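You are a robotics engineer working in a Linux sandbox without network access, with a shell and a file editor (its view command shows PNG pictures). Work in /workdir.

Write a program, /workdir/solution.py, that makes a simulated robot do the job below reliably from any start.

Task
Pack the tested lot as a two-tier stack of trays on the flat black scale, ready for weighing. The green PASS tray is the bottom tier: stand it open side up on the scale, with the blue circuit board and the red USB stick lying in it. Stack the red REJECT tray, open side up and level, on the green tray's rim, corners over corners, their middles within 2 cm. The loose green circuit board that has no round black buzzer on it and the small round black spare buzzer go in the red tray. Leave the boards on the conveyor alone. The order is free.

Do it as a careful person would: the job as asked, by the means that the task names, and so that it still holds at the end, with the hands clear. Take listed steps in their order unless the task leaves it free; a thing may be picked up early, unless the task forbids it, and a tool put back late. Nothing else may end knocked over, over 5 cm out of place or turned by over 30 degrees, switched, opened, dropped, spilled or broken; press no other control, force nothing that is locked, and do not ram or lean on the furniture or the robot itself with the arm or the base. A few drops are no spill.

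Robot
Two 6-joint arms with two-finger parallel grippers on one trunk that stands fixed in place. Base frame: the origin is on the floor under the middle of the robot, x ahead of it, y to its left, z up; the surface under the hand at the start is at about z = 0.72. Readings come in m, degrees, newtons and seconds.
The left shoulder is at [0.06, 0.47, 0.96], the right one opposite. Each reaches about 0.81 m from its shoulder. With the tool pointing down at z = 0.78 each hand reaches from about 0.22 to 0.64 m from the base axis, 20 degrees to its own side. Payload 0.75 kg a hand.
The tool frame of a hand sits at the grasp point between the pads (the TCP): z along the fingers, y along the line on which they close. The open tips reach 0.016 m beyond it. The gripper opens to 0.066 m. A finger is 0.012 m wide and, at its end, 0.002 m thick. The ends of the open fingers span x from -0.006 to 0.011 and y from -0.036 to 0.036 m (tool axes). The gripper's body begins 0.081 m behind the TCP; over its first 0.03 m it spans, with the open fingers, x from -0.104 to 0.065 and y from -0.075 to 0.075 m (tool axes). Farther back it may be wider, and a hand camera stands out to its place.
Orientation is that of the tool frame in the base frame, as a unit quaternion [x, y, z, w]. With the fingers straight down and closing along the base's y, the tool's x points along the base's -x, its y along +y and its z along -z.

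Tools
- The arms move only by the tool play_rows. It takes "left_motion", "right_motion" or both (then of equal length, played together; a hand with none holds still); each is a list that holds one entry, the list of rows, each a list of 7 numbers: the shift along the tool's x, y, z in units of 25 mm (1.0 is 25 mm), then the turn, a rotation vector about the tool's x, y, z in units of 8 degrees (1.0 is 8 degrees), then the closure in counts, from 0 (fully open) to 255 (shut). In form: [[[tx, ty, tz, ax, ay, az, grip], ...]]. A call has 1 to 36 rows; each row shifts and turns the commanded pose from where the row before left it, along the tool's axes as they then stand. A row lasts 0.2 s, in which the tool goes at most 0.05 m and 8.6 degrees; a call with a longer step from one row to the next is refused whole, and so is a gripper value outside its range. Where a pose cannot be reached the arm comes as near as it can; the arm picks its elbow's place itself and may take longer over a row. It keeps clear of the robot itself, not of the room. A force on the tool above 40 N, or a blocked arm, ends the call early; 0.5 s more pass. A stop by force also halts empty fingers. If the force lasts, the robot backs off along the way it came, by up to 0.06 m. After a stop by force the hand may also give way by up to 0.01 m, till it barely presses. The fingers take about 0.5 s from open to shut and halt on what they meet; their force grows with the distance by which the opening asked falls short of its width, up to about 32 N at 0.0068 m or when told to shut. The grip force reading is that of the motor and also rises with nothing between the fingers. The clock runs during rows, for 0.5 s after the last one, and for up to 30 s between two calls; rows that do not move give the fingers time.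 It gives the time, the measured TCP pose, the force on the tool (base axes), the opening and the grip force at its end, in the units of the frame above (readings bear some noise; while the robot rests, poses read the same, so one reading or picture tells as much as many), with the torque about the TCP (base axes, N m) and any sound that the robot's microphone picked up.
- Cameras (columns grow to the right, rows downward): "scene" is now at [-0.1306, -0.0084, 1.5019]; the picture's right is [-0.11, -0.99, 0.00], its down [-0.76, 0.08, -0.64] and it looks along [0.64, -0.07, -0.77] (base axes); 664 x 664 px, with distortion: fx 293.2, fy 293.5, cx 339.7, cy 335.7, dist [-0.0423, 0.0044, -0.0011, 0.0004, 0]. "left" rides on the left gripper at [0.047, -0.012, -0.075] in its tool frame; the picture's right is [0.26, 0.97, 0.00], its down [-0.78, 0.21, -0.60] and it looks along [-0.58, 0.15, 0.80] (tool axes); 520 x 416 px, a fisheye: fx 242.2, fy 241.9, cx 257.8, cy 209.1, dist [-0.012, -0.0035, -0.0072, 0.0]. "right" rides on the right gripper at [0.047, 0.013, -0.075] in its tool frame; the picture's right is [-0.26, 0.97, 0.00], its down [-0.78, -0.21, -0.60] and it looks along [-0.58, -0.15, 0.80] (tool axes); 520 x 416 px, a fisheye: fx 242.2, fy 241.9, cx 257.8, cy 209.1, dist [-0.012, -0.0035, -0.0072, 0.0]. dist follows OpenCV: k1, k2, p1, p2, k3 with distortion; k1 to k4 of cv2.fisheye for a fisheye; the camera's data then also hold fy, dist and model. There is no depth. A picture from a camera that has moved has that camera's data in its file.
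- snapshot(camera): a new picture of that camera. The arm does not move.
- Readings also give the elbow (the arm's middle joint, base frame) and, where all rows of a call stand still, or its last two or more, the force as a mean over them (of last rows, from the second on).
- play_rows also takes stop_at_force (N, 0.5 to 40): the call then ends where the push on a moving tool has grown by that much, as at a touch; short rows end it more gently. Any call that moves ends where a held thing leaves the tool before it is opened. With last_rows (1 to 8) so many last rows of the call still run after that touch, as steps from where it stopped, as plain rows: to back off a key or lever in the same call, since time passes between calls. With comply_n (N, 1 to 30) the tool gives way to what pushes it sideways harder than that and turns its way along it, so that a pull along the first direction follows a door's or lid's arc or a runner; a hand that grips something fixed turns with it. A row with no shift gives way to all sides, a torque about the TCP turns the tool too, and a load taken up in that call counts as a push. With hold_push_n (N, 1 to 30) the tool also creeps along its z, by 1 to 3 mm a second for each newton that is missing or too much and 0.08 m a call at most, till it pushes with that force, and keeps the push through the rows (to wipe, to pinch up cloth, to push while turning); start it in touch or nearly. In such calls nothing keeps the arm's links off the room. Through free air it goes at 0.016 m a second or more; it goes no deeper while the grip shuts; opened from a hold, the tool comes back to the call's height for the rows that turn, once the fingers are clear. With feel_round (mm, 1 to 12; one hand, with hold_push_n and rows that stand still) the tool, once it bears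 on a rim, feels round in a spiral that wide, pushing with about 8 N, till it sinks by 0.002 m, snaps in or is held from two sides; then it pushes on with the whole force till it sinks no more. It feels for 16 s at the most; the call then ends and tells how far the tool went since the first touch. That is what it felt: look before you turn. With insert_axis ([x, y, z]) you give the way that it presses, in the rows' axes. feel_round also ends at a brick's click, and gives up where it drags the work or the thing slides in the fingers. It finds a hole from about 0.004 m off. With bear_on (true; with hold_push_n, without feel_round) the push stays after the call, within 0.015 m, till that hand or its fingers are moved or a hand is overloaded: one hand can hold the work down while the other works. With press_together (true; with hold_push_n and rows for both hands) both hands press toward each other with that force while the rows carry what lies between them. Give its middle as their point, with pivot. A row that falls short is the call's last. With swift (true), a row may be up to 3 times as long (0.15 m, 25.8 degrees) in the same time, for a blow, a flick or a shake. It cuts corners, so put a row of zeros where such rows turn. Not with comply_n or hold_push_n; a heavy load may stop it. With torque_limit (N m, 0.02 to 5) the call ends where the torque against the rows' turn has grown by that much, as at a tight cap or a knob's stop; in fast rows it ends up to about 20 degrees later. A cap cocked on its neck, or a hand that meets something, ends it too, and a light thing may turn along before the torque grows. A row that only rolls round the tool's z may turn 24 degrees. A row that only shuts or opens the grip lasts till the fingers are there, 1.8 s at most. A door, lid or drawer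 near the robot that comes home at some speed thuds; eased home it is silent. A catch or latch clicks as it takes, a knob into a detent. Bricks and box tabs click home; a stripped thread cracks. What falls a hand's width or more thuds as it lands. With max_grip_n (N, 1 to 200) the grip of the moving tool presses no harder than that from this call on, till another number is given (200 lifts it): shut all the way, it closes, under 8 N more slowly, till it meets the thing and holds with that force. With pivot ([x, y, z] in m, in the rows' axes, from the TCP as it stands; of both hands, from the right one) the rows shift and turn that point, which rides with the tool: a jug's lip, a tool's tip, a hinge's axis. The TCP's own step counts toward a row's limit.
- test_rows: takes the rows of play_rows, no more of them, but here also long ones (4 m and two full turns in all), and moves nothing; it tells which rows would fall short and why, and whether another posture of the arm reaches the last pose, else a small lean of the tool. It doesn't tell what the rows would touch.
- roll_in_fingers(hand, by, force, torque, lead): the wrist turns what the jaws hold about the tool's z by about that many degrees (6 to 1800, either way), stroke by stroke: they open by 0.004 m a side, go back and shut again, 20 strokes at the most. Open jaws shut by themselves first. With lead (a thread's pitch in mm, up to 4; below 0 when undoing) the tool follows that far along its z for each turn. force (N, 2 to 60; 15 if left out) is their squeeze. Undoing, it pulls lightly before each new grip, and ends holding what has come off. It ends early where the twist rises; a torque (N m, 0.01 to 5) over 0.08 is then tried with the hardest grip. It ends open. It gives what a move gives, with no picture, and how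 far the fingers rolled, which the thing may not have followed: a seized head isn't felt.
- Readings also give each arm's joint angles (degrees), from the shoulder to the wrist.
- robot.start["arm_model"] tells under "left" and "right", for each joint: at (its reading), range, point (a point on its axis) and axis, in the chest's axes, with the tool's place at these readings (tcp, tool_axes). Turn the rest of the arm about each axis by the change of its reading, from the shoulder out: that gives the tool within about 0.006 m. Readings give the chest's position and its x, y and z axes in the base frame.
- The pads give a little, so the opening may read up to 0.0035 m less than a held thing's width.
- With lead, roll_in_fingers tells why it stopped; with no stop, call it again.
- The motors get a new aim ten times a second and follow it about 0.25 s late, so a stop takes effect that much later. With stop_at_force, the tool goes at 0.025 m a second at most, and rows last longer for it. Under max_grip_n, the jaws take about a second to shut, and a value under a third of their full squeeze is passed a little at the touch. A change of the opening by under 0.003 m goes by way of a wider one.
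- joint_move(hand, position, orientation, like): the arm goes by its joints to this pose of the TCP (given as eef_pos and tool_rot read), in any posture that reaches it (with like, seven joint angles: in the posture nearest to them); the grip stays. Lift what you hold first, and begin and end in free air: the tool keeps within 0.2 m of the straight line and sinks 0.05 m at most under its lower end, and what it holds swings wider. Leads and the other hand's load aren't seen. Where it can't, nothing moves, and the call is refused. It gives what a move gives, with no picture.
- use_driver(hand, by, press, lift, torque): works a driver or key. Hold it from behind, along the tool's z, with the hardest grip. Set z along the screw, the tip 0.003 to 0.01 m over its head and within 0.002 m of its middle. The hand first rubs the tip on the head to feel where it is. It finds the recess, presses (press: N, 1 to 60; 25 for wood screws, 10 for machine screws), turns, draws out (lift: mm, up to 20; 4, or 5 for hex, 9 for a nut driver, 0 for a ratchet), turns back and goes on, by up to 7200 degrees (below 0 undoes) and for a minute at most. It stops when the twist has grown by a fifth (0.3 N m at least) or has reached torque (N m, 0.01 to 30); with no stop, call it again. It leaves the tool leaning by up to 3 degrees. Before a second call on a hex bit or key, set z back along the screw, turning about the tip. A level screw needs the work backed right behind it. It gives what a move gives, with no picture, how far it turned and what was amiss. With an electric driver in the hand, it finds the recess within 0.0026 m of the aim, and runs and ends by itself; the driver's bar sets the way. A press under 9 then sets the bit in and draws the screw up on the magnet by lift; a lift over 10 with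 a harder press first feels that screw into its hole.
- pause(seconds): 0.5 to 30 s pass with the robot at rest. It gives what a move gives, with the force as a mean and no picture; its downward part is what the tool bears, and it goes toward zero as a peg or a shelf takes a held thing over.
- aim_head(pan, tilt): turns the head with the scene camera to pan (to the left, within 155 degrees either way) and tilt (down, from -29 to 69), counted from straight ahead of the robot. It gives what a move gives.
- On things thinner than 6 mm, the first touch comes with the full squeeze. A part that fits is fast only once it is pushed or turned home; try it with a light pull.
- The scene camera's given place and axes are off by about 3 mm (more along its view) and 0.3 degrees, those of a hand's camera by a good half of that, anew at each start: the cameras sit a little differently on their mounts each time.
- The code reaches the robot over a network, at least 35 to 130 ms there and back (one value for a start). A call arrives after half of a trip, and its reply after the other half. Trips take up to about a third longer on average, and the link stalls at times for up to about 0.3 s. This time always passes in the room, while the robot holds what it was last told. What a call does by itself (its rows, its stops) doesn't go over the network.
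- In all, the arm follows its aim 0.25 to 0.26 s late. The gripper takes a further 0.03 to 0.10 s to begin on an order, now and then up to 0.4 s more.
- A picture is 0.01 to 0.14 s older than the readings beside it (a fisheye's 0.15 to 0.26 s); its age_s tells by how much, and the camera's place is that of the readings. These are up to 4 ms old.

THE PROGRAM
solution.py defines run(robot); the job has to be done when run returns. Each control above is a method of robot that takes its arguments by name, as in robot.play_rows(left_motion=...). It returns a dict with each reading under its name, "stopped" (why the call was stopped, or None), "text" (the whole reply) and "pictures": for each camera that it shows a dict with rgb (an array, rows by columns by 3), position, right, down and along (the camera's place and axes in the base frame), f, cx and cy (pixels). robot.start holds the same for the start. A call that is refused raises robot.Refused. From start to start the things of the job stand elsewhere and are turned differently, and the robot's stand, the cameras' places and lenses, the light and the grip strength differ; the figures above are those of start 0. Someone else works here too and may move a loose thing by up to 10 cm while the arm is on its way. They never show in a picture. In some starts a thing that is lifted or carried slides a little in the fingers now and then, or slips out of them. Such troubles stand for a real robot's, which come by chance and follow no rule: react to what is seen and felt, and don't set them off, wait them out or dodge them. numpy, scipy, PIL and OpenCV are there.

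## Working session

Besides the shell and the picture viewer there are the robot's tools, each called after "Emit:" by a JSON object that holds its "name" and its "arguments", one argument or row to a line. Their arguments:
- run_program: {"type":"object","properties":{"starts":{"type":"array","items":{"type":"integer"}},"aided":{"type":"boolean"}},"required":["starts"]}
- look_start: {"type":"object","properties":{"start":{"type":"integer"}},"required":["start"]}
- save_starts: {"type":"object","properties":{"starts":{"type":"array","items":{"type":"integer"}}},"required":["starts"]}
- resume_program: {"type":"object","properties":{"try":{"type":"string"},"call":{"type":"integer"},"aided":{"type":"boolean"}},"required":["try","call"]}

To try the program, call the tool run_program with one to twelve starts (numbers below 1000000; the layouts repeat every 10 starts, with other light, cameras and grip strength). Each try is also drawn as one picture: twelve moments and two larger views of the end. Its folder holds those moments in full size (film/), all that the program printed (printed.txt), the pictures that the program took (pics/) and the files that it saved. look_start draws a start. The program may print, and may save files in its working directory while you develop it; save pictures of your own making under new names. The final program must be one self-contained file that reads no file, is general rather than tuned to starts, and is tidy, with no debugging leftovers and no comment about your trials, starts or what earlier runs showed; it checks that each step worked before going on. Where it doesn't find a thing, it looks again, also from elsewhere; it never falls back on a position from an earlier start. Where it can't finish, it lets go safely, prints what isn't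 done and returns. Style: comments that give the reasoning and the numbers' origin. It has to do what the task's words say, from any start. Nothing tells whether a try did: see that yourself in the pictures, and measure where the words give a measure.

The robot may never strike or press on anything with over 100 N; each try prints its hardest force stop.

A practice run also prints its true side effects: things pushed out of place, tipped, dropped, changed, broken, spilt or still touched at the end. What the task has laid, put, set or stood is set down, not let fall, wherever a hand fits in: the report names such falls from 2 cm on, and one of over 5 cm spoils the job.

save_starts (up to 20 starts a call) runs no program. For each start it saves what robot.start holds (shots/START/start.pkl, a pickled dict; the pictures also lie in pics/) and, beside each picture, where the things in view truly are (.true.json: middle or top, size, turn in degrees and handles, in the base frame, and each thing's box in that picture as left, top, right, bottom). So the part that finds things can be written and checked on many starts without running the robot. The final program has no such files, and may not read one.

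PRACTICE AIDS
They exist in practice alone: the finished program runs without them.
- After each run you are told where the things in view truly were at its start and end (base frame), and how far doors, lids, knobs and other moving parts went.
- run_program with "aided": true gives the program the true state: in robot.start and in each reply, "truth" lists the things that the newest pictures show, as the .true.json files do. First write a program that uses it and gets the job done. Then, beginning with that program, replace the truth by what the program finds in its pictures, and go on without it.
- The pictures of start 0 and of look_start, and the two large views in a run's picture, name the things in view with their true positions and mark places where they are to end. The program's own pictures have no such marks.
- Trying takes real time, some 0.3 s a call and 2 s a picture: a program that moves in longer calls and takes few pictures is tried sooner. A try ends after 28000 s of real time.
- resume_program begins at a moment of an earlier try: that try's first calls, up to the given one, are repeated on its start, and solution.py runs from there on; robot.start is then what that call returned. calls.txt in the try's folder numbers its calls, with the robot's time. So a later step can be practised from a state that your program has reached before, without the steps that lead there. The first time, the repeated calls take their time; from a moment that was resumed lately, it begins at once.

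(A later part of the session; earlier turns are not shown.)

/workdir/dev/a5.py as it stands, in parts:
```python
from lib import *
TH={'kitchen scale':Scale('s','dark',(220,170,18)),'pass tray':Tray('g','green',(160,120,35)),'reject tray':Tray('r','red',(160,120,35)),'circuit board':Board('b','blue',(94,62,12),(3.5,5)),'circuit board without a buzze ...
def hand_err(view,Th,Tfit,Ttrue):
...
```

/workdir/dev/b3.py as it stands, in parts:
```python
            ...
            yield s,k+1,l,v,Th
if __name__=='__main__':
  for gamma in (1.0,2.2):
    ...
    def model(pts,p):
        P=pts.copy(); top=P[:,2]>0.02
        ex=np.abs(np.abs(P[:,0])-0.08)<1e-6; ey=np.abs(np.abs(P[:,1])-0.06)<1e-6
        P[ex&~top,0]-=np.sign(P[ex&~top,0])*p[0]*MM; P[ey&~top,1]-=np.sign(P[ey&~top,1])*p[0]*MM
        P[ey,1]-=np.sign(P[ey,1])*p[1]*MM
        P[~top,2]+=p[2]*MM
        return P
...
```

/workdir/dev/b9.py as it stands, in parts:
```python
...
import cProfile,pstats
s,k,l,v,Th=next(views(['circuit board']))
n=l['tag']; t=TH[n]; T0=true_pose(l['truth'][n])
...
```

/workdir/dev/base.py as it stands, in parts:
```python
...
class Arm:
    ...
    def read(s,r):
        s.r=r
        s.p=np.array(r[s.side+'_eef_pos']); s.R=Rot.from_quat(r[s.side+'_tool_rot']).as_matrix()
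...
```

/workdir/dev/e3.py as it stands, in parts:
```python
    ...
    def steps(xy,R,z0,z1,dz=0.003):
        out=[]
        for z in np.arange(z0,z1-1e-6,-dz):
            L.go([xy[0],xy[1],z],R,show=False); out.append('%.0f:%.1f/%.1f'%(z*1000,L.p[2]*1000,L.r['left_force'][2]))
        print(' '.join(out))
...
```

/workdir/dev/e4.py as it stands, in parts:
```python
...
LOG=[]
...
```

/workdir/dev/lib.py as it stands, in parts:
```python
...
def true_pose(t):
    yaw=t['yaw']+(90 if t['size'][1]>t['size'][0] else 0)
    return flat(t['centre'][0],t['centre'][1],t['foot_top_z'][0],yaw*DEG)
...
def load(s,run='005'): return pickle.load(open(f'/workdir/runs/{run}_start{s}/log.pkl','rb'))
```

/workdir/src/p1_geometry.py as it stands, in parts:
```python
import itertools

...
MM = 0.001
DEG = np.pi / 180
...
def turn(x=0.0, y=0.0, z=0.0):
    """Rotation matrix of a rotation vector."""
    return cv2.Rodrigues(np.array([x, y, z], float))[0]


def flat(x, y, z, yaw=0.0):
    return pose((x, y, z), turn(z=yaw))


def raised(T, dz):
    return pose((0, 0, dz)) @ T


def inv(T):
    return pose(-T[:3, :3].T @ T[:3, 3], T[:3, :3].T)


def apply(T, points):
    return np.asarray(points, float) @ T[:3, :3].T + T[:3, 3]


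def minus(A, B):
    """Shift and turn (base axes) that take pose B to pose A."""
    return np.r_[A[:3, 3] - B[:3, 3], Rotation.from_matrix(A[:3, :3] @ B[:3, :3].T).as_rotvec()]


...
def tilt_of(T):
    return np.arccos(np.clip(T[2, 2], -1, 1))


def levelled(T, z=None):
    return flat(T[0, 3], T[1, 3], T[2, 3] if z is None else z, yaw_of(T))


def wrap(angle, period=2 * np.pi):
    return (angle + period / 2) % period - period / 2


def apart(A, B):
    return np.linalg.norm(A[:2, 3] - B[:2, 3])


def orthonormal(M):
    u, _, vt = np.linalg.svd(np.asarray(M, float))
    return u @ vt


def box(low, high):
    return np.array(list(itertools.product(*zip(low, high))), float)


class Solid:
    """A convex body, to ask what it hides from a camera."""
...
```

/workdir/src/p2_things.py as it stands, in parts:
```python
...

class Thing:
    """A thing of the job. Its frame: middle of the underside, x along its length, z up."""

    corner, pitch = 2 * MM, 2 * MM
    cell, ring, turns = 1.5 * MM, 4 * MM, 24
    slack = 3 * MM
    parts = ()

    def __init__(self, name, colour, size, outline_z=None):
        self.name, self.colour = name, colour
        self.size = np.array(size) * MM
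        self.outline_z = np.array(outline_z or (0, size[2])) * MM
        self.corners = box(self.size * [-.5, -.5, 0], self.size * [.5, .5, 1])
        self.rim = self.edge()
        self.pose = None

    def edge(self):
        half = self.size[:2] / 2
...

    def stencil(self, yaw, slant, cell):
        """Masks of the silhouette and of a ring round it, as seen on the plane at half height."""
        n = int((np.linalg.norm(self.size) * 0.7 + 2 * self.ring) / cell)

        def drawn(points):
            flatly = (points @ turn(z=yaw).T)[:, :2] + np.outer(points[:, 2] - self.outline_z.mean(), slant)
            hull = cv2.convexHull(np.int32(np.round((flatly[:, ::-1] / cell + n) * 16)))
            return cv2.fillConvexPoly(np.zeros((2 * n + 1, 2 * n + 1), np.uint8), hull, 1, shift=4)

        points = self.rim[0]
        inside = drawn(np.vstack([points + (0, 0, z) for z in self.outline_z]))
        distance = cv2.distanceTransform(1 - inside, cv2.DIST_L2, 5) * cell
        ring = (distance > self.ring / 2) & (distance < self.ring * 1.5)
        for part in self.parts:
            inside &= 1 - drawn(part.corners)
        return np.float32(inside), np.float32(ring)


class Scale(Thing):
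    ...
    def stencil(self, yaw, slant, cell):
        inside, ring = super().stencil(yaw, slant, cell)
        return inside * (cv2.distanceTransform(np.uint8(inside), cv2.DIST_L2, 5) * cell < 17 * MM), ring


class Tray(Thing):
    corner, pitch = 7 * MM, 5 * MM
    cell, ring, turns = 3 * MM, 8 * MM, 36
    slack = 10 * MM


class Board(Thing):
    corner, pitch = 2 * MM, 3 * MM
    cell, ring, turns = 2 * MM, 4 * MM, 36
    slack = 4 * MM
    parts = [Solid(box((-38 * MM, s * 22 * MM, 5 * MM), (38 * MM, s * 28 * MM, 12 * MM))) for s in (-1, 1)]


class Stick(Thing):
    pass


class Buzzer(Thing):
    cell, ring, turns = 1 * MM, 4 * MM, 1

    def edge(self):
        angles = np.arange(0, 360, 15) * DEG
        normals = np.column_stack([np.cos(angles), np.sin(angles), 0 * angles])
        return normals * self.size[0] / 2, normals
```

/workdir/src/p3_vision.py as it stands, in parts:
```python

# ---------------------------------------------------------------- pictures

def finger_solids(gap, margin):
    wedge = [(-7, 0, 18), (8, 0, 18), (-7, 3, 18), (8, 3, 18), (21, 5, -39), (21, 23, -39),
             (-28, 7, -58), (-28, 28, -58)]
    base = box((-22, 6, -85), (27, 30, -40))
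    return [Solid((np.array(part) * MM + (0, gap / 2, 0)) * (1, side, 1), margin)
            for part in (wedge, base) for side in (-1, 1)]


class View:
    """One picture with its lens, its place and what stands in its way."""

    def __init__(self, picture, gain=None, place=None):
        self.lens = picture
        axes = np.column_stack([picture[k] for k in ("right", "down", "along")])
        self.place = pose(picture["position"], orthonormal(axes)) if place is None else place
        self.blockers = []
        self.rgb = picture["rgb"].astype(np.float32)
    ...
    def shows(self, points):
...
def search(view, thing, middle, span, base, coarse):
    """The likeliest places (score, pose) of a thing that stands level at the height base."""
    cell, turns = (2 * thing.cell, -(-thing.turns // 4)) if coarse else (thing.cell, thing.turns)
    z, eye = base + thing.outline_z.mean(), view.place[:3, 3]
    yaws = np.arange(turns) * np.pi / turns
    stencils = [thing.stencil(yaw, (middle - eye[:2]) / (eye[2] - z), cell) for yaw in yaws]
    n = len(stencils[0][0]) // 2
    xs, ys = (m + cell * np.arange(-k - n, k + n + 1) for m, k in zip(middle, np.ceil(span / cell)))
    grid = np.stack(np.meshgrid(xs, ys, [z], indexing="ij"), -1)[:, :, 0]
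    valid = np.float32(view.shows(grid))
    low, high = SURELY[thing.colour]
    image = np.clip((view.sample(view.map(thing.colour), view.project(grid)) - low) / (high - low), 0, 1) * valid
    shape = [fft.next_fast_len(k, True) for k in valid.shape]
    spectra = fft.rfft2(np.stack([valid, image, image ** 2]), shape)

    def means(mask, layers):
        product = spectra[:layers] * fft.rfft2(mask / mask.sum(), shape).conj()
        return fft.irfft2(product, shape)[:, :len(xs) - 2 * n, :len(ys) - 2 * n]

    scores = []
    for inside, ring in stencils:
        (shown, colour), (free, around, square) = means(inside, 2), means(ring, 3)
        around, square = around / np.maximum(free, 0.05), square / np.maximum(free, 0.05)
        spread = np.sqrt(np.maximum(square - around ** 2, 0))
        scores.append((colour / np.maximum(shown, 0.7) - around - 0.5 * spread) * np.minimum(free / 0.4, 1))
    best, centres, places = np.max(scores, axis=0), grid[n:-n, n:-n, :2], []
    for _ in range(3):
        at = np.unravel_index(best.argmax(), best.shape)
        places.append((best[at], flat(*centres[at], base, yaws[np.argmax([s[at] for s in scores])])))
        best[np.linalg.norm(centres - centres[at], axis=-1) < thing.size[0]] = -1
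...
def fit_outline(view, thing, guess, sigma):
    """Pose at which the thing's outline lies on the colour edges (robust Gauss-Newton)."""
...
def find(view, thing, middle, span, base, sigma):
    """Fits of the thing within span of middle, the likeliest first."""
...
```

```bash
cd /workdir && python3 - <<'EOF'
s=open('/workdir/src/p2_things.py').read()
s=s.replace('def stencil(self, yaw, slant, cell):\n        """Masks','def stencil(self, yaw, slant, cell, ring):\n        """Masks').replace('+ 2 * self.ring) / cell','+ 2 * ring) / cell').replace('ring = (distance > self.ring / 2) & (distance < self.ring * 1.5)','around = (distance > ring / 2) & (distance < ring * 1.5)').replace('return np.float32(inside), np.float32(ring)','return np.float32(inside), np.float32(around)')
s=s.replace('''    def stencil(self, yaw, slant, cell):
        inside, ring = super().stencil(yaw, slant, cell)
        return inside * (cv2.distanceTransform(np.uint8(inside), cv2.DIST_L2, 5) * cell < 17 * MM), ring''','''    def stencil(self, yaw, slant, cell, ring):
        inside, around = super().stencil(yaw, slant, cell, ring)
        return inside * (cv2.distanceTransform(np.uint8(inside), cv2.DIST_L2, 5) * cell < 17 * MM), around''')
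s=s.replace('''        self.pose = None

''','''        self.holder, self.seat = None, None

    @property
    def pose(self):
        return self.seat if self.holder is None else self.holder.pose @ self.seat

    def put(self, T, holder=None):
        self.holder, self.seat = holder, T if holder is None else inv(holder.pose) @ T

    def blocks(self):
        """Boxes (low and high corner) that a hand must keep out of."""
        return [(self.corners[0], self.corners[-1])]

    def covers(self, point, margin=0.0):
        return (np.abs(apply(inv(self.pose), point)[:2]) < self.size[:2] / 2 + margin).all()

''')
s=s.replace('''    slack = 10 * MM

''','''    slack = 10 * MM
    opening, thickness = 34 * MM, (0.5 * MM, 6 * MM)

    def blocks(self):
        low, high = self.corners[0], self.corners[-1]
        return [wall for axis in np.eye(3, dtype=bool)[:2] for wall in
                ((low, np.where(axis, low + WALL, high)), (np.where(axis, high - WALL, low), high))]

    def grips(self):
        for side in range(4):
            out = side * np.pi / 2
            middle = turn(z=out)[:, 0] * (self.size[side % 2] - WALL) / 2 + (0, 0, 13 * MM)
            for camera, lean in itertools.product((-1, 1), LEANS):
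                yield pinch(middle, out + camera * np.pi / 2, lean), 0.0

''')
s=s.replace('''(38 * MM, s * 28 * MM, 12 * MM))) for s in (-1, 1)]
''','''(38 * MM, s * 28 * MM, 12 * MM))) for s in (-1, 1)]
    opening, thickness = 24 * MM, (2.5 * MM, 10 * MM)

    def grips(self):
        for row, yaw, lean in itertools.product((-1, 1), (0, np.pi), LEANS):
            along = np.cos(yaw) * np.clip(lean / (15 * DEG), -1, 1) * 10 * MM
            yield pinch((along, row * 25 * MM, 5 * MM), yaw, lean, row * np.cos(yaw) * 3 * DEG), 0.0
''')
s=s.replace('''class Stick(Thing):
    pass
''','''class Stick(Thing):
    opening, thickness = 36 * MM, (13 * MM, 21 * MM)

    def blocks(self):
        return [(self.corners[0] - (14 * MM, 0, 0), self.corners[-1] + (14 * MM, 0, 0))]

    def grips(self):
        for yaw, lean in itertools.product((0, np.pi), LEANS):
            yield pinch((0, 0, 0), yaw, lean), 0.0
''')
s=s.replace('''    cell, ring, turns = 1 * MM, 4 * MM, 1
''','''    cell, ring, turns = 1 * MM, 4 * MM, 1
    opening, thickness = 30 * MM, (7 * MM, 15 * MM)

    def grips(self):
        for yaw, lean in itertools.product(np.arange(0, 360, 30) * DEG, LEANS):
            yield pinch((0, 0, 0), yaw, lean), 0.0
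''')
s=s.replace('''class Thing:''','''TABLE = 0.72
WALL = 3 * MM
LEANS = np.array([0, 7, -7, 14, -14, 21, -21, 28, -28]) * DEG


def down(yaw=0.0, lean=0.0, roll=0.0):
    """Tool axes with the fingers down. The tool's x (the camera's side) points to yaw; a positive
    lean tips the hand over to that side, a positive roll to the right of it."""
    return turn(z=yaw) @ turn(x=roll) @ turn(y=lean) @ np.diag([1.0, -1.0, -1.0])


def pinch(point, yaw, lean, roll=0.0):
    """The hand's pose when the lowest corner of its finger tips is level with point."""
    tips = pose(np.add(point, (0, 0, 7 * MM * abs(np.sin(lean)))), down(yaw, lean, roll))
    return tips @ pose((-1 * MM, 0, -16 * MM))


class Thing:''',1)
open('/workdir/src/p2_things.py','w').write(s)
s=open('/workdir/src/p3_vision.py').read()
s=s.replace('''    stencils = [thing.stencil(yaw, (middle - eye[:2]) / (eye[2] - z), cell) for yaw in yaws]''','''    ring = max(thing.ring, 2.2 * np.linalg.norm(np.r_[middle, z] - eye) / view.lens["f"])
    stencils = [thing.stencil(yaw, (middle - eye[:2]) / (eye[2] - z), cell, ring) for yaw in yaws]''')
s=s.replace('''    for inside, ring in stencils:
        (shown, colour), (free, around, square) = means(inside, 2), means(ring, 3)''','''    for inside, outside in stencils:
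        (shown, colour), (free, around, square) = means(inside, 2), means(outside, 3)''')
s=s.replace('''class View:''','''def white_balance(picture):
    pixels = picture["rgb"].reshape(-1, 3).astype(float)
    level = pixels.mean(1)
    grey = (level > 70) & (level < 235) & (np.ptp(pixels, axis=1) < 0.2 * level)
    return 160 / np.median(pixels[grey], axis=0) if grey.sum() > 1000 else np.ones(3)


class View:''')
open('/workdir/src/p3_vision.py','w').write(s)
EOF
cat > src/p4_arm.py <<'EOF'


# ---------------------------------------------------------------- arms

JOINTS = [0, 1, 3, 4, 5, 6]
FULL_GAP = 66 * MM


class Trouble(Exception):
    pass


class Chain:
    """An arm's kinematics, from robot.start["arm_model"]."""

    def __init__(self, model, chest):
        self.zero = np.array(model["at"])[JOINTS] * DEG
        self.low, self.high = np.array(model["range"])[JOINTS].T * DEG + [[5 * DEG], [-5 * DEG]]
        self.high[2], self.low[4] = 161 * DEG, 10 * DEG
        self.points = apply(chest, np.array(model["point"])[JOINTS])
        axes = np.array(model["axis"])[JOINTS] @ chest[:3, :3].T
        self.axes = axes / np.linalg.norm(axes, axis=1, keepdims=True)
        self.tool = chest @ pose(model["tcp"], orthonormal(np.transpose(model["tool_axes"])))
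        self.shoulder = self.points[1]
        self.wrist = apply(inv(self.tool), self.points[4])

    def forward(self, q):
        """Tool pose, Jacobian and a point on each joint's axis."""
        R, p, axes, points = np.eye(3), np.zeros(3), np.empty((6, 3)), np.empty((6, 3))
        for i, angle in enumerate(q - self.zero):
            axes[i], points[i] = R @ self.axes[i], R @ self.points[i] + p
            R = R @ turn(*self.axes[i] * angle)
            p = points[i] - R @ self.points[i]
        T = pose(p, R) @ self.tool
        return T, np.vstack([np.cross(axes, T[:3, 3] - points).T, axes.T]), points

    def solve(self, goal, q):
        for _ in range(30):
            T, J, _ = self.forward(q)
            e = minus(goal, T)
            if np.abs(e).max() < 2e-5:
                break
            step = np.linalg.solve(J.T @ J + 1e-6 * np.eye(6), J.T @ e)
            q = q + step * min(1, 0.4 / np.abs(step).max())
        return q, np.abs(e).max() < 2e-5

    def arm_vector(self, T):
        return apply(T, self.wrist) - self.shoulder

    def angles(self, T, near=None):
        """Joint angles for a pose (elbow up, wrist bent down), or None where it is out of reach."""
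        v = self.arm_vector(T)
        if np.linalg.norm(v) > 0.603:
            return None
        q = near
        if near is None:
            q = np.r_[np.arctan2(v[1], v[0]) * self.axes[0, 2], np.array([20, 95, 0, 65, 0]) * DEG]
            seed, J, _ = self.forward(q)
            q[5] = minus(T, seed)[3:] @ J[3:, 5]
        q, solved = self.solve(T, q)
        if near is None:
            q[5] = wrap(q[5])
        return q if solved and (q > self.low).all() and (q < self.high).all() else None

    def follow(self, path, q):
        angles = []
        for T in path:
            q = self.angles(T, q)
            if q is None:
                return None
            angles.append(q)
        return angles

    def strain(self, T, q):
        """How near a pose lies to the ends of the arm's reach; 1 is worth avoiding."""
        over = [(np.linalg.norm(self.arm_vector(T)) - 0.575) / 0.012, (q[2] - 145 * DEG) / (6 * DEG),
                (30 * DEG - q[4]) / (8 * DEG), (abs(q[5]) - 140 * DEG) / (10 * DEG)]
        return np.sum(np.maximum(over, 0) ** 2)


def eased(length):
    """Fractions of a way that is length steps long; they start and end gently."""
    n = int(np.ceil(1.3 * length + 1e-9))
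    s = np.arange(1, n + 1) / n
    return s - 0.3 * np.sin(2 * np.pi * s) / (2 * np.pi)


def line(A, B, step, long_way=False):
    """Poses from A to B. The turn about the vertical is kept apart from the rest, so that what
    is held level stays level."""
    D = B[:3, :3] @ A[:3, :3].T
    yaw = np.arctan2(D[1, 0] - D[0, 1], D[0, 0] + D[1, 1])
    rest = Rotation.from_matrix(turn(z=-yaw) @ D).as_rotvec()
    if long_way:
        yaw -= np.copysign(2 * np.pi, yaw)
    shift = B[:3, 3] - A[:3, 3]
    length = max(np.linalg.norm(shift), np.hypot(yaw, np.linalg.norm(rest)) * 0.22) / step
    return [pose(A[:3, 3] + shift * k, turn(z=yaw * k) @ turn(*rest * k) @ A[:3, :3]) for k in eased(length)]


def hand_balls(gap):
    """Balls (x, y, z, radius in the tool frame) that fill the fingers, the body and the camera."""
    half = gap / 2 / MM
    finger = [(x, half + r, z, r) for z, r, xs in [(14, 2, (-4, 6)), (5, 3, (-5, 7)), (-5, 4.5, (-6, 8)),
                                                   (-16, 6.5, (-7, 8)), (-30, 10, (-8, 9)), (-50, 15, (-12, 12))]
              for x in xs]
    body = [(x, y, -96, 15) for x in (-89, -55, -20, 15, 50) for y in (-60, -20, 20, 60)]
    rest = [(47, 0, -80, 22), (0, 0, -150, 45), (0, 0, -200, 45)]
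    return np.array(finger + [(x, -y, z, r) for x, y, z, r in finger] + body + rest) * MM


class Arm:
    def __init__(self, robot, side):
        start = robot.start
        self.robot, self.side = robot, side
        chest = pose(start["chest position"], np.transpose(start["chest axes"]))
        self.chain = Chain(start["arm_model"][side], chest)
        self.note(start)
        self.mount = inv(self.read) @ View(start["pictures"][side]).place
        self.lens, self.gain = start["pictures"][side], white_balance(start["pictures"][side])
        self.grip = 0
        self.way, self.trim = np.zeros(6), np.zeros(6)
        self.shift, self.twist = np.zeros(3), np.eye(3)
        self.command = None

    def note(self, reply):
        side = self.side
        self.read = pose(reply[side + "_eef_pos"], Rotation.from_quat(reply[side + "_tool_rot"]).as_matrix())
        self.q = self.chain.solve(self.read, np.array(reply[side + "_joint angles"])[JOINTS] * DEG)[0]
        self.gap = reply[side + "_finger_gap"]
        self.reply = reply

    @property
    def hand(self):
        """Where the hand truly is, as far as its camera has told."""
        return pose(self.read[:3, 3] + self.shift, self.twist @ self.read[:3, :3])

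    def as_read(self, T):
        return pose(T[:3, 3] - self.shift, self.twist.T @ T[:3, :3])

    def correct(self, seen, known):
        """Take the hand to be where it must be for a thing seen at one pose to stand at the other."""
        hand = known @ inv(seen) @ self.hand
        self.shift, self.twist = hand[:3, 3] - self.read[:3, 3], hand[:3, :3] @ self.read[:3, :3].T

    def angles(self, T):
        return self.chain.angles(self.as_read(T))

    def balls(self, T, q, gap):
        """Hand and forearm as balls in the base frame."""
        local = hand_balls(gap)
        elbow, wrist = self.chain.forward(q)[2][[2, 4]]
        forearm = [np.r_[wrist + (elbow - wrist) * k, 35 * MM] for k in (0.2, 0.4, 0.6, 0.8)]
        return np.vstack([np.column_stack([apply(T, local[:, :3]), local[:, 3]]), forearm])

    def view(self):
        picture = self.robot.snapshot(camera=self.side)["pictures"][self.side]
        view = View(picture, self.gain, self.hand @ self.mount)
        view.blockers = [(self.hand, solid) for solid in finger_solids(self.gap, 3 * MM)]
        return view

    def lag(self, q, way):
        """How far the joints come to rest from their command, by weight and by friction."""
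        reach = np.linalg.norm(self.chain.arm_vector(self.chain.forward(q)[0])[:2])
        weight = np.array([0, 4.0 * reach - 0.46, 0.28, 0, 0.1, 0])
        friction = np.array([0.15, 1.85 * reach + 0.35, 0.28, 0.2, 0.1, 0.15])
        return (weight - way * friction) * DEG + self.trim

    def resync(self):
        """Make the commanded pose known again: joint_move is the one call that sets it outright."""
        goal = raised(self.read, 20 * MM)
        self.note(self.robot.joint_move(hand=self.side, position=goal[:3, 3].tolist(),
                                        orientation=Rotation.from_matrix(goal[:3, :3]).as_quat().tolist()))
        self.command, self.trim = goal, np.zeros(6)

    def play(self, commands, still=0):
        if self.command is None:
            self.resync()
        rows = []
        for T in commands:
            local = inv(self.command) @ T
            rv = Rotation.from_matrix(local[:3, :3]).as_rotvec()
            n = int(np.ceil(max(np.linalg.norm(local[:3, 3]) / 0.048, np.linalg.norm(rv) / (8.3 * DEG), 1e-6)))
            for i in range(n):
                rows.append([*turn(*rv * -i / n) @ local[:3, 3] / n / 0.025, *rv / n / (8 * DEG), self.grip])
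            self.command = T
        rows += [[0] * 6 + [self.grip]] * still
        for i in range(0, len(rows), 36):
            reply = self.robot.play_rows(**{self.side + "_motion": [np.array(rows[i:i + 36], float).tolist()]})
            self.note(reply)
            if reply["stopped"]:
                self.command = self.read if "now the measured one" in reply["stopped"] else None
                raise Trouble(reply["stopped"])

    def run(self, angles, free=True):
        """Go through these joint angles. In free air, what is left over trims the next command."""
        commands, before = [], self.q
        for q in angles:
            self.way = np.where(np.abs(q - before) > 0.02 * DEG, np.sign(q - before), self.way)
            commands.append(self.chain.forward(q - self.lag(q, self.way))[0])
            before = q
        self.play(commands, still=2)
        if free:
            left = self.q - angles[-1]
            self.left = left
            if np.abs(left).max() > 4 * DEG:
                self.command = None
                raise Trouble("the %s arm did not get where it was sent" % self.side)
            self.trim = np.clip(self.trim + left, -1.2 * DEG, 1.2 * DEG)

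    def trace(self, path, free=True):
        angles = self.chain.follow([self.as_read(T) for T in path], self.q)
        if angles is None:
            raise Trouble("the %s arm cannot reach far enough" % self.side)
        self.run(angles, free)

    def move(self, goal, step=20 * MM, free=True):
        self.trace(line(self.hand, goal, step), free)

    def settle(self, goal, within=1.5 * MM):
        for _ in range(4):
            self.move(goal, 12 * MM)
            if apart(self.hand, goal) < within:
                break

    def swing(self, goal):
        """Joint angles of a move by the joints, which cannot leave the arm's reach on its way."""
        q = self.angles(goal)
        if q is None:
            raise Trouble("the %s arm cannot reach far enough" % self.side)
        length = max(np.linalg.norm(goal[:3, 3] - self.hand[:3, 3]) / (33 * MM), np.abs(q - self.q).max() / (6 * DEG))
        return [self.q + (q - self.q) * k for k in eased(length)]

    def touch_down(self, goal):
        """Lower the hand to goal and on, till it is held up; then stop pushing. Tells how far over
        goal that was."""
        self.settle(raised(goal, 10 * MM))
        for depth in (4 * MM, 8 * MM, 12 * MM, 16 * MM):
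            self.move(raised(goal, -depth), 5 * MM, free=False)
            height = self.hand[2, 3] - goal[2, 3]
            if height + depth > 3 * MM:
                self.way[1] = -1
                self.play([self.chain.forward(self.q - self.lag(self.q, np.array([0, -0.6, 0, 0, 0, 0])))[0]], still=1)
                return height
        raise Trouble("the %s hand met nothing where it should" % self.side)

    def open(self, gap=FULL_GAP):
        self.grip = int(np.clip(255 * (1 - gap / FULL_GAP), 0, 255))
        self.play([], still=2)
EOF
cat > src/p5_job.py <<'EOF'


# ---------------------------------------------------------------- the cell

FIXTURES = [((0.22, -0.62, 0.0), (0.75, -0.51, 1.11)),
            ((0.63, -0.62, 0.0), (0.75, -0.51, 1.40)),
            ((0.65, -0.55, 0.0), (0.72, 0.27, 0.815)),
            ((0.70, -0.55, 0.0), (1.00, 0.90, 0.93)),
            ((0.52, 0.225, 0.0), (0.75, 0.80, 0.80))]
BENCH_MIDDLE, BENCH_SPAN = (0.45, 0.0), (0.22, 0.52)
PARKED = {"left": pose((0.30, 0.44, 0.99), down(np.pi)), "right": pose((0.30, -0.37, 0.99), down(np.pi))}
TRAVEL_Z = 0.87
SCENE_SIGMA = np.array([10 * MM, 10 * MM, 0.1 * MM, 0.1 * DEG, 0.1 * DEG, 5 * DEG])
HAND_SIGMA = np.array([10 * MM, 10 * MM, 6 * MM, 3 * DEG, 3 * DEG, 5 * DEG])


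class Room:
    """Boxes to keep clear of."""

    def __init__(self, things, solid=False):
        boxes = [(np.eye(4), low, high) for low, high in np.array(FIXTURES)]
        for thing in things:
            boxes += [(inv(thing.pose), *b) for b in (Thing.blocks(thing) if solid else thing.blocks())]
        self.back, self.low, self.high = (np.array(column) for column in zip(*boxes))

    def clearance(self, balls):
        local = np.einsum("bij,pj->pbi", self.back[:, :3, :3], balls[:, :3]) + self.back[:, :3, 3]
        out = np.maximum(self.low - local, local - self.high)
        distance = np.linalg.norm(np.maximum(out, 0), axis=-1) + np.minimum(out.max(-1), 0)
        return (distance.min(1) - balls[:, 3]).min()


class Plan:
    def __init__(self, arm, grip, spot):
        self.arm, self.grip, self.spot = arm, grip, spot


class Job:
    def __init__(self, robot):
        self.robot = robot
        self.arms = [Arm(robot, "left"), Arm(robot, "right")]
        self.gain = white_balance(robot.start["pictures"]["scene"])
        self.scale = Scale("scale", "dark", (220, 170, 18))
        self.green = Tray("green tray", "green", (160, 120, 35))
        self.red = Tray("red tray", "red", (160, 120, 35))
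        self.blue = Board("blue board", "blue", (94, 62, 12), (3.5, 5))
        self.board = Board("green board", "green", (94, 62, 12), (3.5, 5))
        self.stick = Stick("USB stick", "red", (44, 18, 9))
        self.buzzer = Buzzer("buzzer", "dark", (13, 13, 10))
        self.things = [self.scale, self.green, self.red, self.blue, self.board, self.stick, self.buzzer]
        self.steps = {self.green: self.scale, self.stick: self.green, self.blue: self.green,
                      self.buzzer: self.red, self.red: self.green, self.board: self.red}
        self.misses = []

    # ------------------------------------------------------------ looking

    def others(self, thing):
        """The known things but this one and what it holds."""
        return [t for t in self.things if t.seat is not None and thing not in (t, t.holder)]

    def masked(self, view, thing):
        """The view, without what other things hide or could pass off as this one."""
        masked = copy.copy(view)
        masked.blockers = list(view.blockers)
        for other in self.others(thing):
            if self.things.index(other) > self.things.index(thing) and not isinstance(other, Tray):
                continue
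            if other.colour == thing.colour or not isinstance(other, (Tray, Scale)):
                if not (other is self.scale and self.red.seat is not None and thing.holder is self.red):
                    masked.blockers.append((other.pose, Solid(other.corners, 4 * MM)))
            elif isinstance(other, Tray) and not (other is self.green and thing is self.red):
                masked.blockers += [(other.pose, Solid(box(*wall), 1 * MM)) for wall in other.blocks()]
        return masked

    def floor(self, thing, eye, point):
        """What the line of sight from eye through point comes down on, and its height."""
        for holder in (self.red, self.green, self.scale):
            if holder is thing or holder.seat is None or self.things.index(holder) > self.things.index(thing):
                continue
            inside = isinstance(holder, Tray) and not isinstance(thing, Tray)
            z = holder.pose[2, 3] + (WALL if inside else holder.size[2])
            middle = z + thing.outline_z.mean()
            if holder.covers(eye + (point - eye) * (middle - eye[2]) / (point[2] - eye[2]), 0 if inside else -20 * MM):
                return z
        return TABLE

    def spot(self, view, thing, middle, span, base, sigma):
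        """The best fit of a thing in a view, on whatever it stands; None if there is none."""
        view = self.masked(view, thing)
        for fit in find(view, thing, middle, span, base, sigma):
            if fit.score < 0.1 or any(t is thing and apart(T, fit.pose) < 15 * MM for t, T in self.misses):
                continue
            point = apply(fit.pose, (0, 0, thing.outline_z.mean()))
            z = self.floor(thing, view.place[:3, 3], point)
            if abs(z - base) > 10 * MM:
                again = find(view, thing, point[:2], (0.06, 0.06), z, sigma)
                fit = again[0] if again and again[0].score > 0.1 else fit
            return fit
        return None

    def survey(self):
        """Find everything that is not yet packed with the scene camera, the arms out of its way."""
        for arm in self.arms:
            self.park(arm)
        view = View(self.robot.snapshot(camera="scene")["pictures"]["scene"], self.gain)
        view.blockers = [(pose((0.05, 0.05 * (low[1] > 0), 0)), Solid(box(low, high))) for low, high in FIXTURES[2:]]
        for thing in self.things:
            if thing.holder is not None and not isinstance(thing, Tray) or thing.holder is self.green:
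                continue
            if self.red.holder is self.green and thing in (self.scale, self.green):
                continue
            if thing is self.scale and self.green.holder is thing:
                continue
            fit = self.spot(view, thing, BENCH_MIDDLE, BENCH_SPAN, TABLE, SCENE_SIGMA)
            if fit is not None:
                thing.put(levelled(fit.pose))
            elif not isinstance(thing, (Tray, Scale)):
                thing.seat = None
        if self.scale.seat is not None and self.green.seat is not None and self.red.holder is None:
            target = self.spots(self.green)[0]
            off = minus(self.green.pose, self.scale.pose @ target)
            if np.linalg.norm(off[:3]) < 20 * MM and abs(wrap(off[5], np.pi)) < 8 * DEG:
                self.green.put(self.green.pose, self.scale)

    def see(self, arm, thing, view=None):
        """Look for a thing round where it should be. Tells how far from there it is."""
        view, before = view or arm.view(), thing.pose
        fit = self.spot(view, thing, before[:2, 3], (0.13, 0.13), before[2, 3], HAND_SIGMA)
        if fit is None or fit.score < 0.2:
            return None
        T = nearest_turn(fit.pose, before)
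        if isinstance(thing, Tray) and fit.share > 0.85 and fit.spread[3:5].max() < 0.5 * DEG and tilt_of(T) < 8 * DEG:
            known = levelled(T, self.floor(thing, view.place[:3, 3], apply(T, (0, 0, thing.outline_z.mean()))))
            if apart(T, before) < 20 * MM and abs(minus(T, before)[5]) < 8 * DEG:
                known = levelled(before, known[2, 3])
            arm.correct(T, known)
            view.place, T = arm.hand @ arm.mount, known
        elif tilt_of(T) < 8 * DEG:
            T = levelled(T)
        thing.put(T, thing.holder)
        return apart(T, before)

    def refit(self, view, thing, guess, sigma=HAND_SIGMA):
        """The thing's pose close to a guess, from a view that may show only a part of it."""
        fit = fit_outline(self.masked(view, thing), thing, guess, sigma)
        return fit.pose if fit.share > 0.6 and fit.count > 0.2 * len(thing.rim[0]) else None

    def vantage(self, arm, eye, aim, targets, beside=None):
        """A hand pose with the camera at eye that shows most of the target points."""
        room, best = Room(self.others(None), solid=True), (np.inf, None)
        along = (aim - eye) / np.linalg.norm(aim - eye)
        for spin, nod in itertools.product(np.arange(0, 360, 20) * DEG, np.array([0, 15, 30]) * DEG):
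            right = np.cross(along, (np.cos(spin), np.sin(spin), 0))
            right /= np.linalg.norm(right)
            camera = pose(eye, np.column_stack([right, np.cross(along, right), along]) @ turn(x=-nod))
            T = camera @ inv(arm.mount)
            q = arm.angles(T)
            if q is None:
                continue
            view, balls = View(arm.lens, place=camera), arm.balls(T, q, FULL_GAP)
            view.blockers = [(T, solid) for solid in finger_solids(FULL_GAP, 5 * MM)]
            clear = min(room.clearance(balls) - 30 * MM, np.inf if beside is None else between(balls, beside))
            cost = (30 * (1 - view.shows(targets).mean()) + arm.chain.strain(arm.as_read(T), q)
                    + (max(40 * MM - clear, 0) / (10 * MM)) ** 2 + 0.3 * abs(q[5]))
            best = min(best, (cost, T), key=lambda pair: pair[0])
        return best[1]

    # ------------------------------------------------------------ planning

    def spots(self, thing):
        """Where a thing may go, in its holder's frame."""
        holder = self.steps[thing]
        if thing is self.green:
            far = np.sign(holder.pose[0, 0])
            return [flat(far * 12 * MM, 0, holder.size[2], yaw) for yaw in (np.pi / 2, -np.pi / 2)]
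        if thing is self.red:
            return [flat(0, 0, holder.size[2], yaw) for yaw in (0, np.pi)]
        right = -np.sign(holder.pose[1, 0])
        if thing is self.stick:
            return [flat(right * 46 * MM, y * MM, WALL, yaw) for y in (0, -12, 12) for yaw in (np.pi / 2, -np.pi / 2)]
        if thing is self.buzzer:
            return [flat(right * 56 * MM, 0, WALL, yaw) for yaw in np.arange(0, 360, 30) * DEG]
        mate = self.stick if thing is self.blue else self.buzzer
        x = 0.0
        if mate.holder is holder:
            end = np.sign(mate.seat[0, 3])
            near = (end * apply(mate.seat, mate.rim[0])[:, 0]).min()
            x = -end * np.clip((holder.size[0] / 2 - WALL - near) / 2, 0, 22 * MM)
        return [flat(x, 0, WALL, yaw) for yaw in (0, np.pi)]

    def cost(self, arm, T, gap, room, lift):
        q, over = arm.angles(T), raised(T, lift)
        high = None if q is None else arm.chain.angles(arm.as_read(over), q)
        if high is None:
            return np.inf, None
        clear = min(room.clearance(arm.balls(T, q, gap)), room.clearance(arm.balls(over, high, FULL_GAP)))
        strain = max(arm.chain.strain(arm.as_read(T), q), arm.chain.strain(arm.as_read(over), high))
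        return strain + (max(15 * MM - clear, 0) / (5 * MM)) ** 2, q

    def plan(self, thing):
        """The arm, the grip and the spot that keep farthest from limits and obstacles at both ends."""
        holder, room, picks, plans = self.steps[thing], Room(self.others(thing)), [], []
        for arm, (grip, cost) in itertools.product(self.arms, thing.grips()):
            extra, q = self.cost(arm, thing.pose @ grip, thing.opening, room, 90 * MM)
            if q is not None:
                picks.append((cost + extra + (np.arccos(-grip[2, 2]) / (14 * DEG)) ** 2, arm, grip, q))
        for cost, arm, grip, q in sorted(picks, key=lambda pick: pick[0]):
            if len(plans) > 5 and cost > sorted(p[0] for p in plans)[5]:
                break
            for spot in self.spots(thing):
                extra, end = self.cost(arm, holder.pose @ spot @ grip, thing.thickness[1] + 6 * MM, room, 70 * MM)
                if end is not None:
                    plans.append((cost + extra + 0.4 * abs(end[5] - q[5]) + 0.1 * abs(q[5]), Plan(arm, grip, spot), q))
        for cost, plan, q in sorted(plans, key=lambda p: p[0]):
            if self.way(plan.arm, thing, plan.grip, thing.pose, holder.pose @ plan.spot, q):
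                plan.cost = cost
                return plan
        raise Trouble("no arm can take the %s to the %s" % (thing.name, holder.name))

    def way(self, arm, thing, grip, start, end, q):
        """Hand poses that carry a thing from start to over end, as low as what lies between allows."""
        room = Room(self.others(thing), solid=True)
        under = np.column_stack([thing.rim[0], np.zeros(len(thing.rim[0]))])
        shape = np.vstack([under, [np.r_[apply(grip, b[:3]), b[3]] for b in hand_balls(thing.thickness[1])[:-2]]])
        for long_way in (False, True):
            path = [levelled(start, TABLE)] + line(levelled(start, TABLE), levelled(end, TABLE), 22 * MM, long_way)
            lifts = np.full(len(path), 38 * MM)
            for i, T in enumerate(path):
                while lifts[i] < 0.12 and room.clearance(
                        np.column_stack([apply(raised(T, lifts[i]), shape[:, :3]), shape[:, 3]])) < 20 * MM:
                    lifts[i] += 4 * MM
            lifts[0] = max(lifts[0], start[2, 3] - TABLE)
            ahead = np.abs(np.subtract.outer(*[np.arange(len(path))] * 2))
            lifts = (lifts - 18 * MM * np.maximum(ahead - 1, 0)).max(1)
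            path = [raised(T, lift) @ grip for T, lift in zip(path, lifts)]
            path = line(start @ grip, path[0], 12 * MM) + path[1:]
            if arm.chain.follow([arm.as_read(T) for T in path], q) is not None:
                return path
        return None

    # ------------------------------------------------------------ moving

    def travel(self, arm, goal):
        """Take the empty hand to goal: up, across over everything on the bench, and down."""
        if arm.hand[2, 3] < TRAVEL_Z - 10 * MM:
            arm.move(raised(arm.hand, TRAVEL_Z - arm.hand[2, 3]))
        arm.grip = 0
        high = raised(goal, max(TRAVEL_Z - goal[2, 3], 0))
        arm.run(arm.swing(high))
        if high[2, 3] > goal[2, 3]:
            arm.move(goal)

    def park(self, arm):
        if np.abs(minus(arm.hand, PARKED[arm.side])[:3]).max() > 30 * MM:
            self.travel(arm, PARKED[arm.side])

    def pick(self, thing):
        """Close in on a thing until it is seen to lie still under the fingers, and grip it."""
        plan, used = self.plan(thing), None
        for _ in range(6):
            arm = plan.arm
            if used not in (None, arm):
                self.park(used)
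            used = arm
            self.travel(arm, raised(thing.pose @ plan.grip, 90 * MM))
            moved = self.see(arm, thing)
            if moved is None:
                raise Trouble("the %s is not where it was seen" % thing.name)
            if moved > 15 * MM or not self.way(arm, thing, plan.grip, thing.pose, self.steps[thing].pose @ plan.spot, arm.q):
                plan = self.plan(thing)
                continue
            arm.move(raised(thing.pose @ plan.grip, 35 * MM))
            T = self.refit(arm.view(), thing, thing.pose)
            if T is not None and apart(T, thing.pose) < 6 * MM:
                break
        else:
            raise Trouble("the %s does not lie still" % thing.name)
        thing.put(T if tilt_of(thing.pose) > 1 * DEG else levelled(T))
        goal = thing.pose @ plan.grip
        arm.open(thing.opening)
        if isinstance(thing, Tray):
            arm.settle(raised(goal, 24 * MM))
            arm.move(goal, 8 * MM, free=False)
            height = arm.hand[2, 3] - goal[2, 3]
        else:
            height = arm.touch_down(goal)
        if height > 7 * MM:
            raise Trouble("the fingers came down on top of the %s" % thing.name)
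        arm.open(0)
        if not thing.thickness[0] < arm.gap < thing.thickness[1]:
            raise Trouble("the fingers missed the %s" % thing.name)
        return plan

    def carry(self, plan, thing, end):
        arm = plan.arm
        path = self.way(arm, thing, plan.grip, arm.hand @ inv(plan.grip), end, arm.q)
        if path is None:
            raise Trouble("there is no way to carry the %s" % thing.name)
        arm.trace(path)
        if arm.gap < thing.thickness[0]:
            raise Trouble("the %s slipped out" % thing.name)

    def release(self, arm, lift):
        arm.open(arm.gap + 9 * MM)
        arm.move(raised(arm.hand, lift), 10 * MM)

    def lay(self, thing):
        """Put a thing on the scale or in its tray, and see that it lies there."""
        holder, plan = self.steps[thing], self.pick(thing)
        arm = plan.arm
        self.carry(plan, thing, holder.pose @ plan.spot)
        if holder is not self.scale:
            view = arm.view()
            held = self.refit(view, thing, arm.hand @ inv(plan.grip))
            view.blockers.append((arm.hand @ inv(plan.grip), Solid(thing.corners, 8 * MM)))
            T = self.refit(view, holder, holder.pose)
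            self.log("over", thing, held, holder, T, plan)
            if T is not None:
                holder.put(levelled(T, holder.pose[2, 3]), holder.holder)
        goal = holder.pose @ plan.spot @ plan.grip
        arm.settle(raised(goal, arm.hand[2, 3] - goal[2, 3]), 2 * MM)
        self.height = arm.touch_down(goal)
        self.release(arm, 45 * MM)
        thing.put(holder.pose @ plan.spot)
        if holder is not self.scale:
            arm.grip = 0
            arm.move(raised(goal, 120 * MM))
            self.check_in(arm, thing)

    def check_in(self, arm, thing):
        holder, view = self.steps[thing], arm.view()
        if self.see(arm, holder, view) is None or self.see(arm, thing, view) is None:
            raise Trouble("the %s is not to be seen in the %s" % (thing.name, holder.name))
        seat = inv(holder.pose) @ thing.pose
        if holder.covers(thing.pose[:3, 3], -5 * MM) and tilt_of(seat) < 8 * DEG and seat[2, 3] < 15 * MM:
            thing.put(levelled(thing.pose, holder.pose[2, 3] + WALL), holder)
        else:
            thing.put(thing.pose)

    def stack(self):
        """Set the red tray on the green one's rim, guided by the free hand's camera."""
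        green, red = self.green, self.red
        plan = self.pick(red)
        arm, watcher = plan.arm, self.arms[plan.arm is self.arms[0]]
        final = green.pose @ plan.spot @ plan.grip
        middle = green.pose[:3, 3]
        side = green.pose[:3, 0] * np.sign(green.pose[1, 0] * watcher.chain.shoulder[1])
        rims = np.vstack([apply(raised(green.pose, z), green.rim[0]) for z in (35 * MM, 85 * MM)])
        beside = np.vstack([arm.balls(raised(final, z), arm.angles(final), FULL_GAP) for z in (0, 30 * MM, 60 * MM)])
        vantage = self.vantage(watcher, middle + side * 60 * MM + (0, 0, 0.25), middle + (0, 0, 50 * MM), rims, beside)
        self.travel(watcher, vantage)
        if self.see(watcher, green) is None:
            raise Trouble("the green tray is not to be seen")
        target = green.pose @ plan.spot
        self.carry(plan, red, target)

        def seen():
            view = watcher.view()
            view.blockers += [(arm.hand, solid) for solid in finger_solids(arm.gap, 10 * MM)]
            view.blockers.append((arm.hand, Solid(box((-0.104, -0.075, -0.25), (0.065, 0.075, -0.081)), 8 * MM)))
            T = self.refit(view, red, arm.hand @ inv(plan.grip))
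            if T is None:
                raise Trouble("the red tray is not to be seen in the hand")
            plan.grip = inv(T) @ arm.hand
            self.log("seen", red, T, target, plan)
            return minus(T, target)

        seen()
        for height in (18 * MM, 10 * MM):
            for _ in range(3):
                arm.settle(raised(target, height) @ plan.grip, 1 * MM)
                off = seen()
                if np.linalg.norm(off[:2]) < 1.2 * MM and np.abs(off[3:]).max() < 0.7 * DEG:
                    break
        self.height = arm.touch_down(target @ plan.grip)
        seen()
        arm.open(arm.gap + 12 * MM)
        seen()
        arm.move(raised(arm.hand, 45 * MM), 10 * MM)
        self.park(arm)
        T = self.refit(watcher.view(), red, target)
        self.log("seen", red, T, target, plan)
        red.put(T, green)

    def log(self, *a):
        pass

    def recover(self):
        for arm in self.arms:
            if arm.grip > 0:
                arm.open(arm.gap + 10 * MM)

    def work(self):
        self.robot.aim_head(pan=0, tilt=55)
        for arm in self.arms:
            arm.resync()
        tries = dict.fromkeys(self.steps, 0)
        while True:
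            try:
                self.survey()
                todo = [t for t, holder in self.steps.items() if t.holder is not holder]
                if not todo or tries[todo[0]] >= 3:
                    return todo
                thing = todo[0]
                tries[thing] += 1
                if thing is self.red:
                    self.stack()
                else:
                    self.lay(thing)
            except Trouble as trouble:
                print("trouble:", trouble)
                self.recover()


def run(robot):
    todo = Job(robot).work()
    print("not done:" if todo else "done", *[t.name for t in todo])
EOF
python3 - <<'EOF'
s=open('/workdir/src/p1_geometry.py').read()
s=s.replace('import itertools','import copy\nimport itertools')
s=s.replace('''def orthonormal(M):''','''def nearest_turn(T, like):
    """T, or T turned end for end, whichever is nearer to like."""
    return T if T[:3, 0] @ like[:3, 0] >= 0 else T @ flat(0, 0, 0, np.pi)


def between(some, others):
    """The least gap between two sets of balls (x, y, z, radius)."""
    return (np.linalg.norm(some[:, None, :3] - others[:, :3], axis=-1) - some[:, None, 3] - others[:, 3]).min()


def orthonormal(M):''')
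open('/workdir/src/p1_geometry.py','w').write(s)
EOF
cat > dev/c1.py <<'EOF'
# offline: plans from the true layouts
from lib import *
import time
NAMES={'kitchen scale':'scale','pass tray':'green','reject tray':'red','circuit board':'blue','circuit board without a buzzer':'board','usb stick':'stick','spare buzzer':'buzzer'}
class R: pass
def make(i):
    r=R(); r.start=pickle.load(open(f'/workdir/shots/{i}/start.pkl','rb')); j=Job(r); LOG,_=load(20+i%10)
    for n,a in NAMES.items(): getattr(j,a).put(true_pose(LOG[1]['truth'][n]))
    return j
if __name__=='__main__':
  for i in range(10):
    j=make(i); out=''; t0=time.time()
    for t,h in j.steps.items():
        try: p=j.plan(t)
        except Trouble as e: out+='| %s NONE '%t.name; t.put(h.pose@j.spots(t)[0],h); continue
        a=p.arm; q0=a.angles(t.pose@p.grip); q1=a.angles(h.pose@p.spot@p.grip); lean=np.arcsin(-p.grip[2,0])/DEG
        out+='| %s%s c%.1f l%.0f r%.0f>%.0f '%(t.name[0]+t.name.split()[-1][0],a.side[0],p.cost,lean,q0[5]/DEG,q1[5]/DEG)
        if t is j.red: out+='w%s '%(p.grip[:2,3]*1000).round()
        t.put(h.pose@p.spot,h)
    print(i,out,'%.1fs'%(time.time()-t0))
EOF
cd dev; python3 c1.py
```

```text
0 | gtr c0.8 l7 r61>46 | Usr c9.5 l7 r30>47 | bbl c5.2 l21 r54>-44 | bbr c3.8 l-21 r-99>-45 | rtr c0.4 l-0 r-80>-48 w[-1. 58.] | gbl c4.7 l-21 r16>138  5.1s
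1 | gtl c0.4 l-0 r20>43 | Usr c6.6 l-7 r-78>-122 | bbl c3.1 l7 r35>-48 | bbr c0.8 l-7 r-39>-41 | rtr c0.6 l7 r48>55 w[78. -1.] | gbl c1.1 l-7 r49>132  9.1s
2 | gtl c0.3 l-0 r49>56 | Usr c7.2 l14 r-69>-142 | bbl c3.6 l14 r-94>-38 | bbr c3.5 l-21 r109>-43 | rtr c0.3 l-0 r25>56 w[-78.   1.] | gbl c5.5 l7 r24>-32  7.9s
3 | gtl c0.5 l-0 r21>50 | Usr c6.4 l-7 r-29>50 | bbl c2.8 l-0 r-83>-36 | bbr c2.2 l-14 r-124>-29 | rtr c0.1 l-0 r-30>-27 w[ -1. -58.] | gbl c0.2 l-0 r-38>-36  5.0s
4 | gtl c0.3 l-0 r36>50 | Usr c6.1 l-7 r-135>-129 | bbl c3.8 l7 r-63>-39 | bbr c2.3 l-14 r-139>-45 | rtr c0.3 l-0 r14>44 w[78.  1.] | gbl c2.0 l14 r-125>-43  4.4s
5 | gtr c1.0 l-0 r-121>-34 | Usr c5.9 l-0 r57>48 | bbl c3.7 l14 r46>-37 | bbr c1.0 l-7 r-49>-56 | rtr c0.2 l-0 r38>56 w[-78.   1.] | gbl c2.1 l14 r-125>-35  10.0s
6 | gtl c0.2 l-0 r-37>-35 | Usr c6.1 l7 r27>57 | bbl c8.4 l28 r108>-80 | bbr c1.1 l-7 r-89>-53 | rtr c0.3 l-0 r21>50 w[78.  1.] | gbl c0.6 l-0 r-87>-41  7.0s
7 | gtl c1.8 l-14 r-23>-112 | Usr c5.9 l-0 r55>46 | bbl c5.1 l21 r67>-40 | bbr c1.1 l-7 r-53>-62 | rtr c0.2 l-0 r32>54 w[-78.   1.] | gbl c3.4 l21 r-126>-38  9.6s
8 | gtl c0.3 l-0 r56>52 | Usr c6.0 l-0 r18>47 | bbl c3.3 l7 r67>-37 | bbr c1.8 l14 r85>140 | rtr c0.9 l7 r-89>-47 w[ 1. 58.] | gbl c2.0 l7 r25>-36  6.4s
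9 | gtl c0.4 l-0 r12>50 | Usr c6.2 l7 r30>57 | bbl c20.1 l7 r-14>-41 | bbr c2.2 l-7 r129>-54 | rtr c0.3 l-0 r18>50 w[78.  1.] | gbl c0.5 l-0 r-65>-35  5.9s
```

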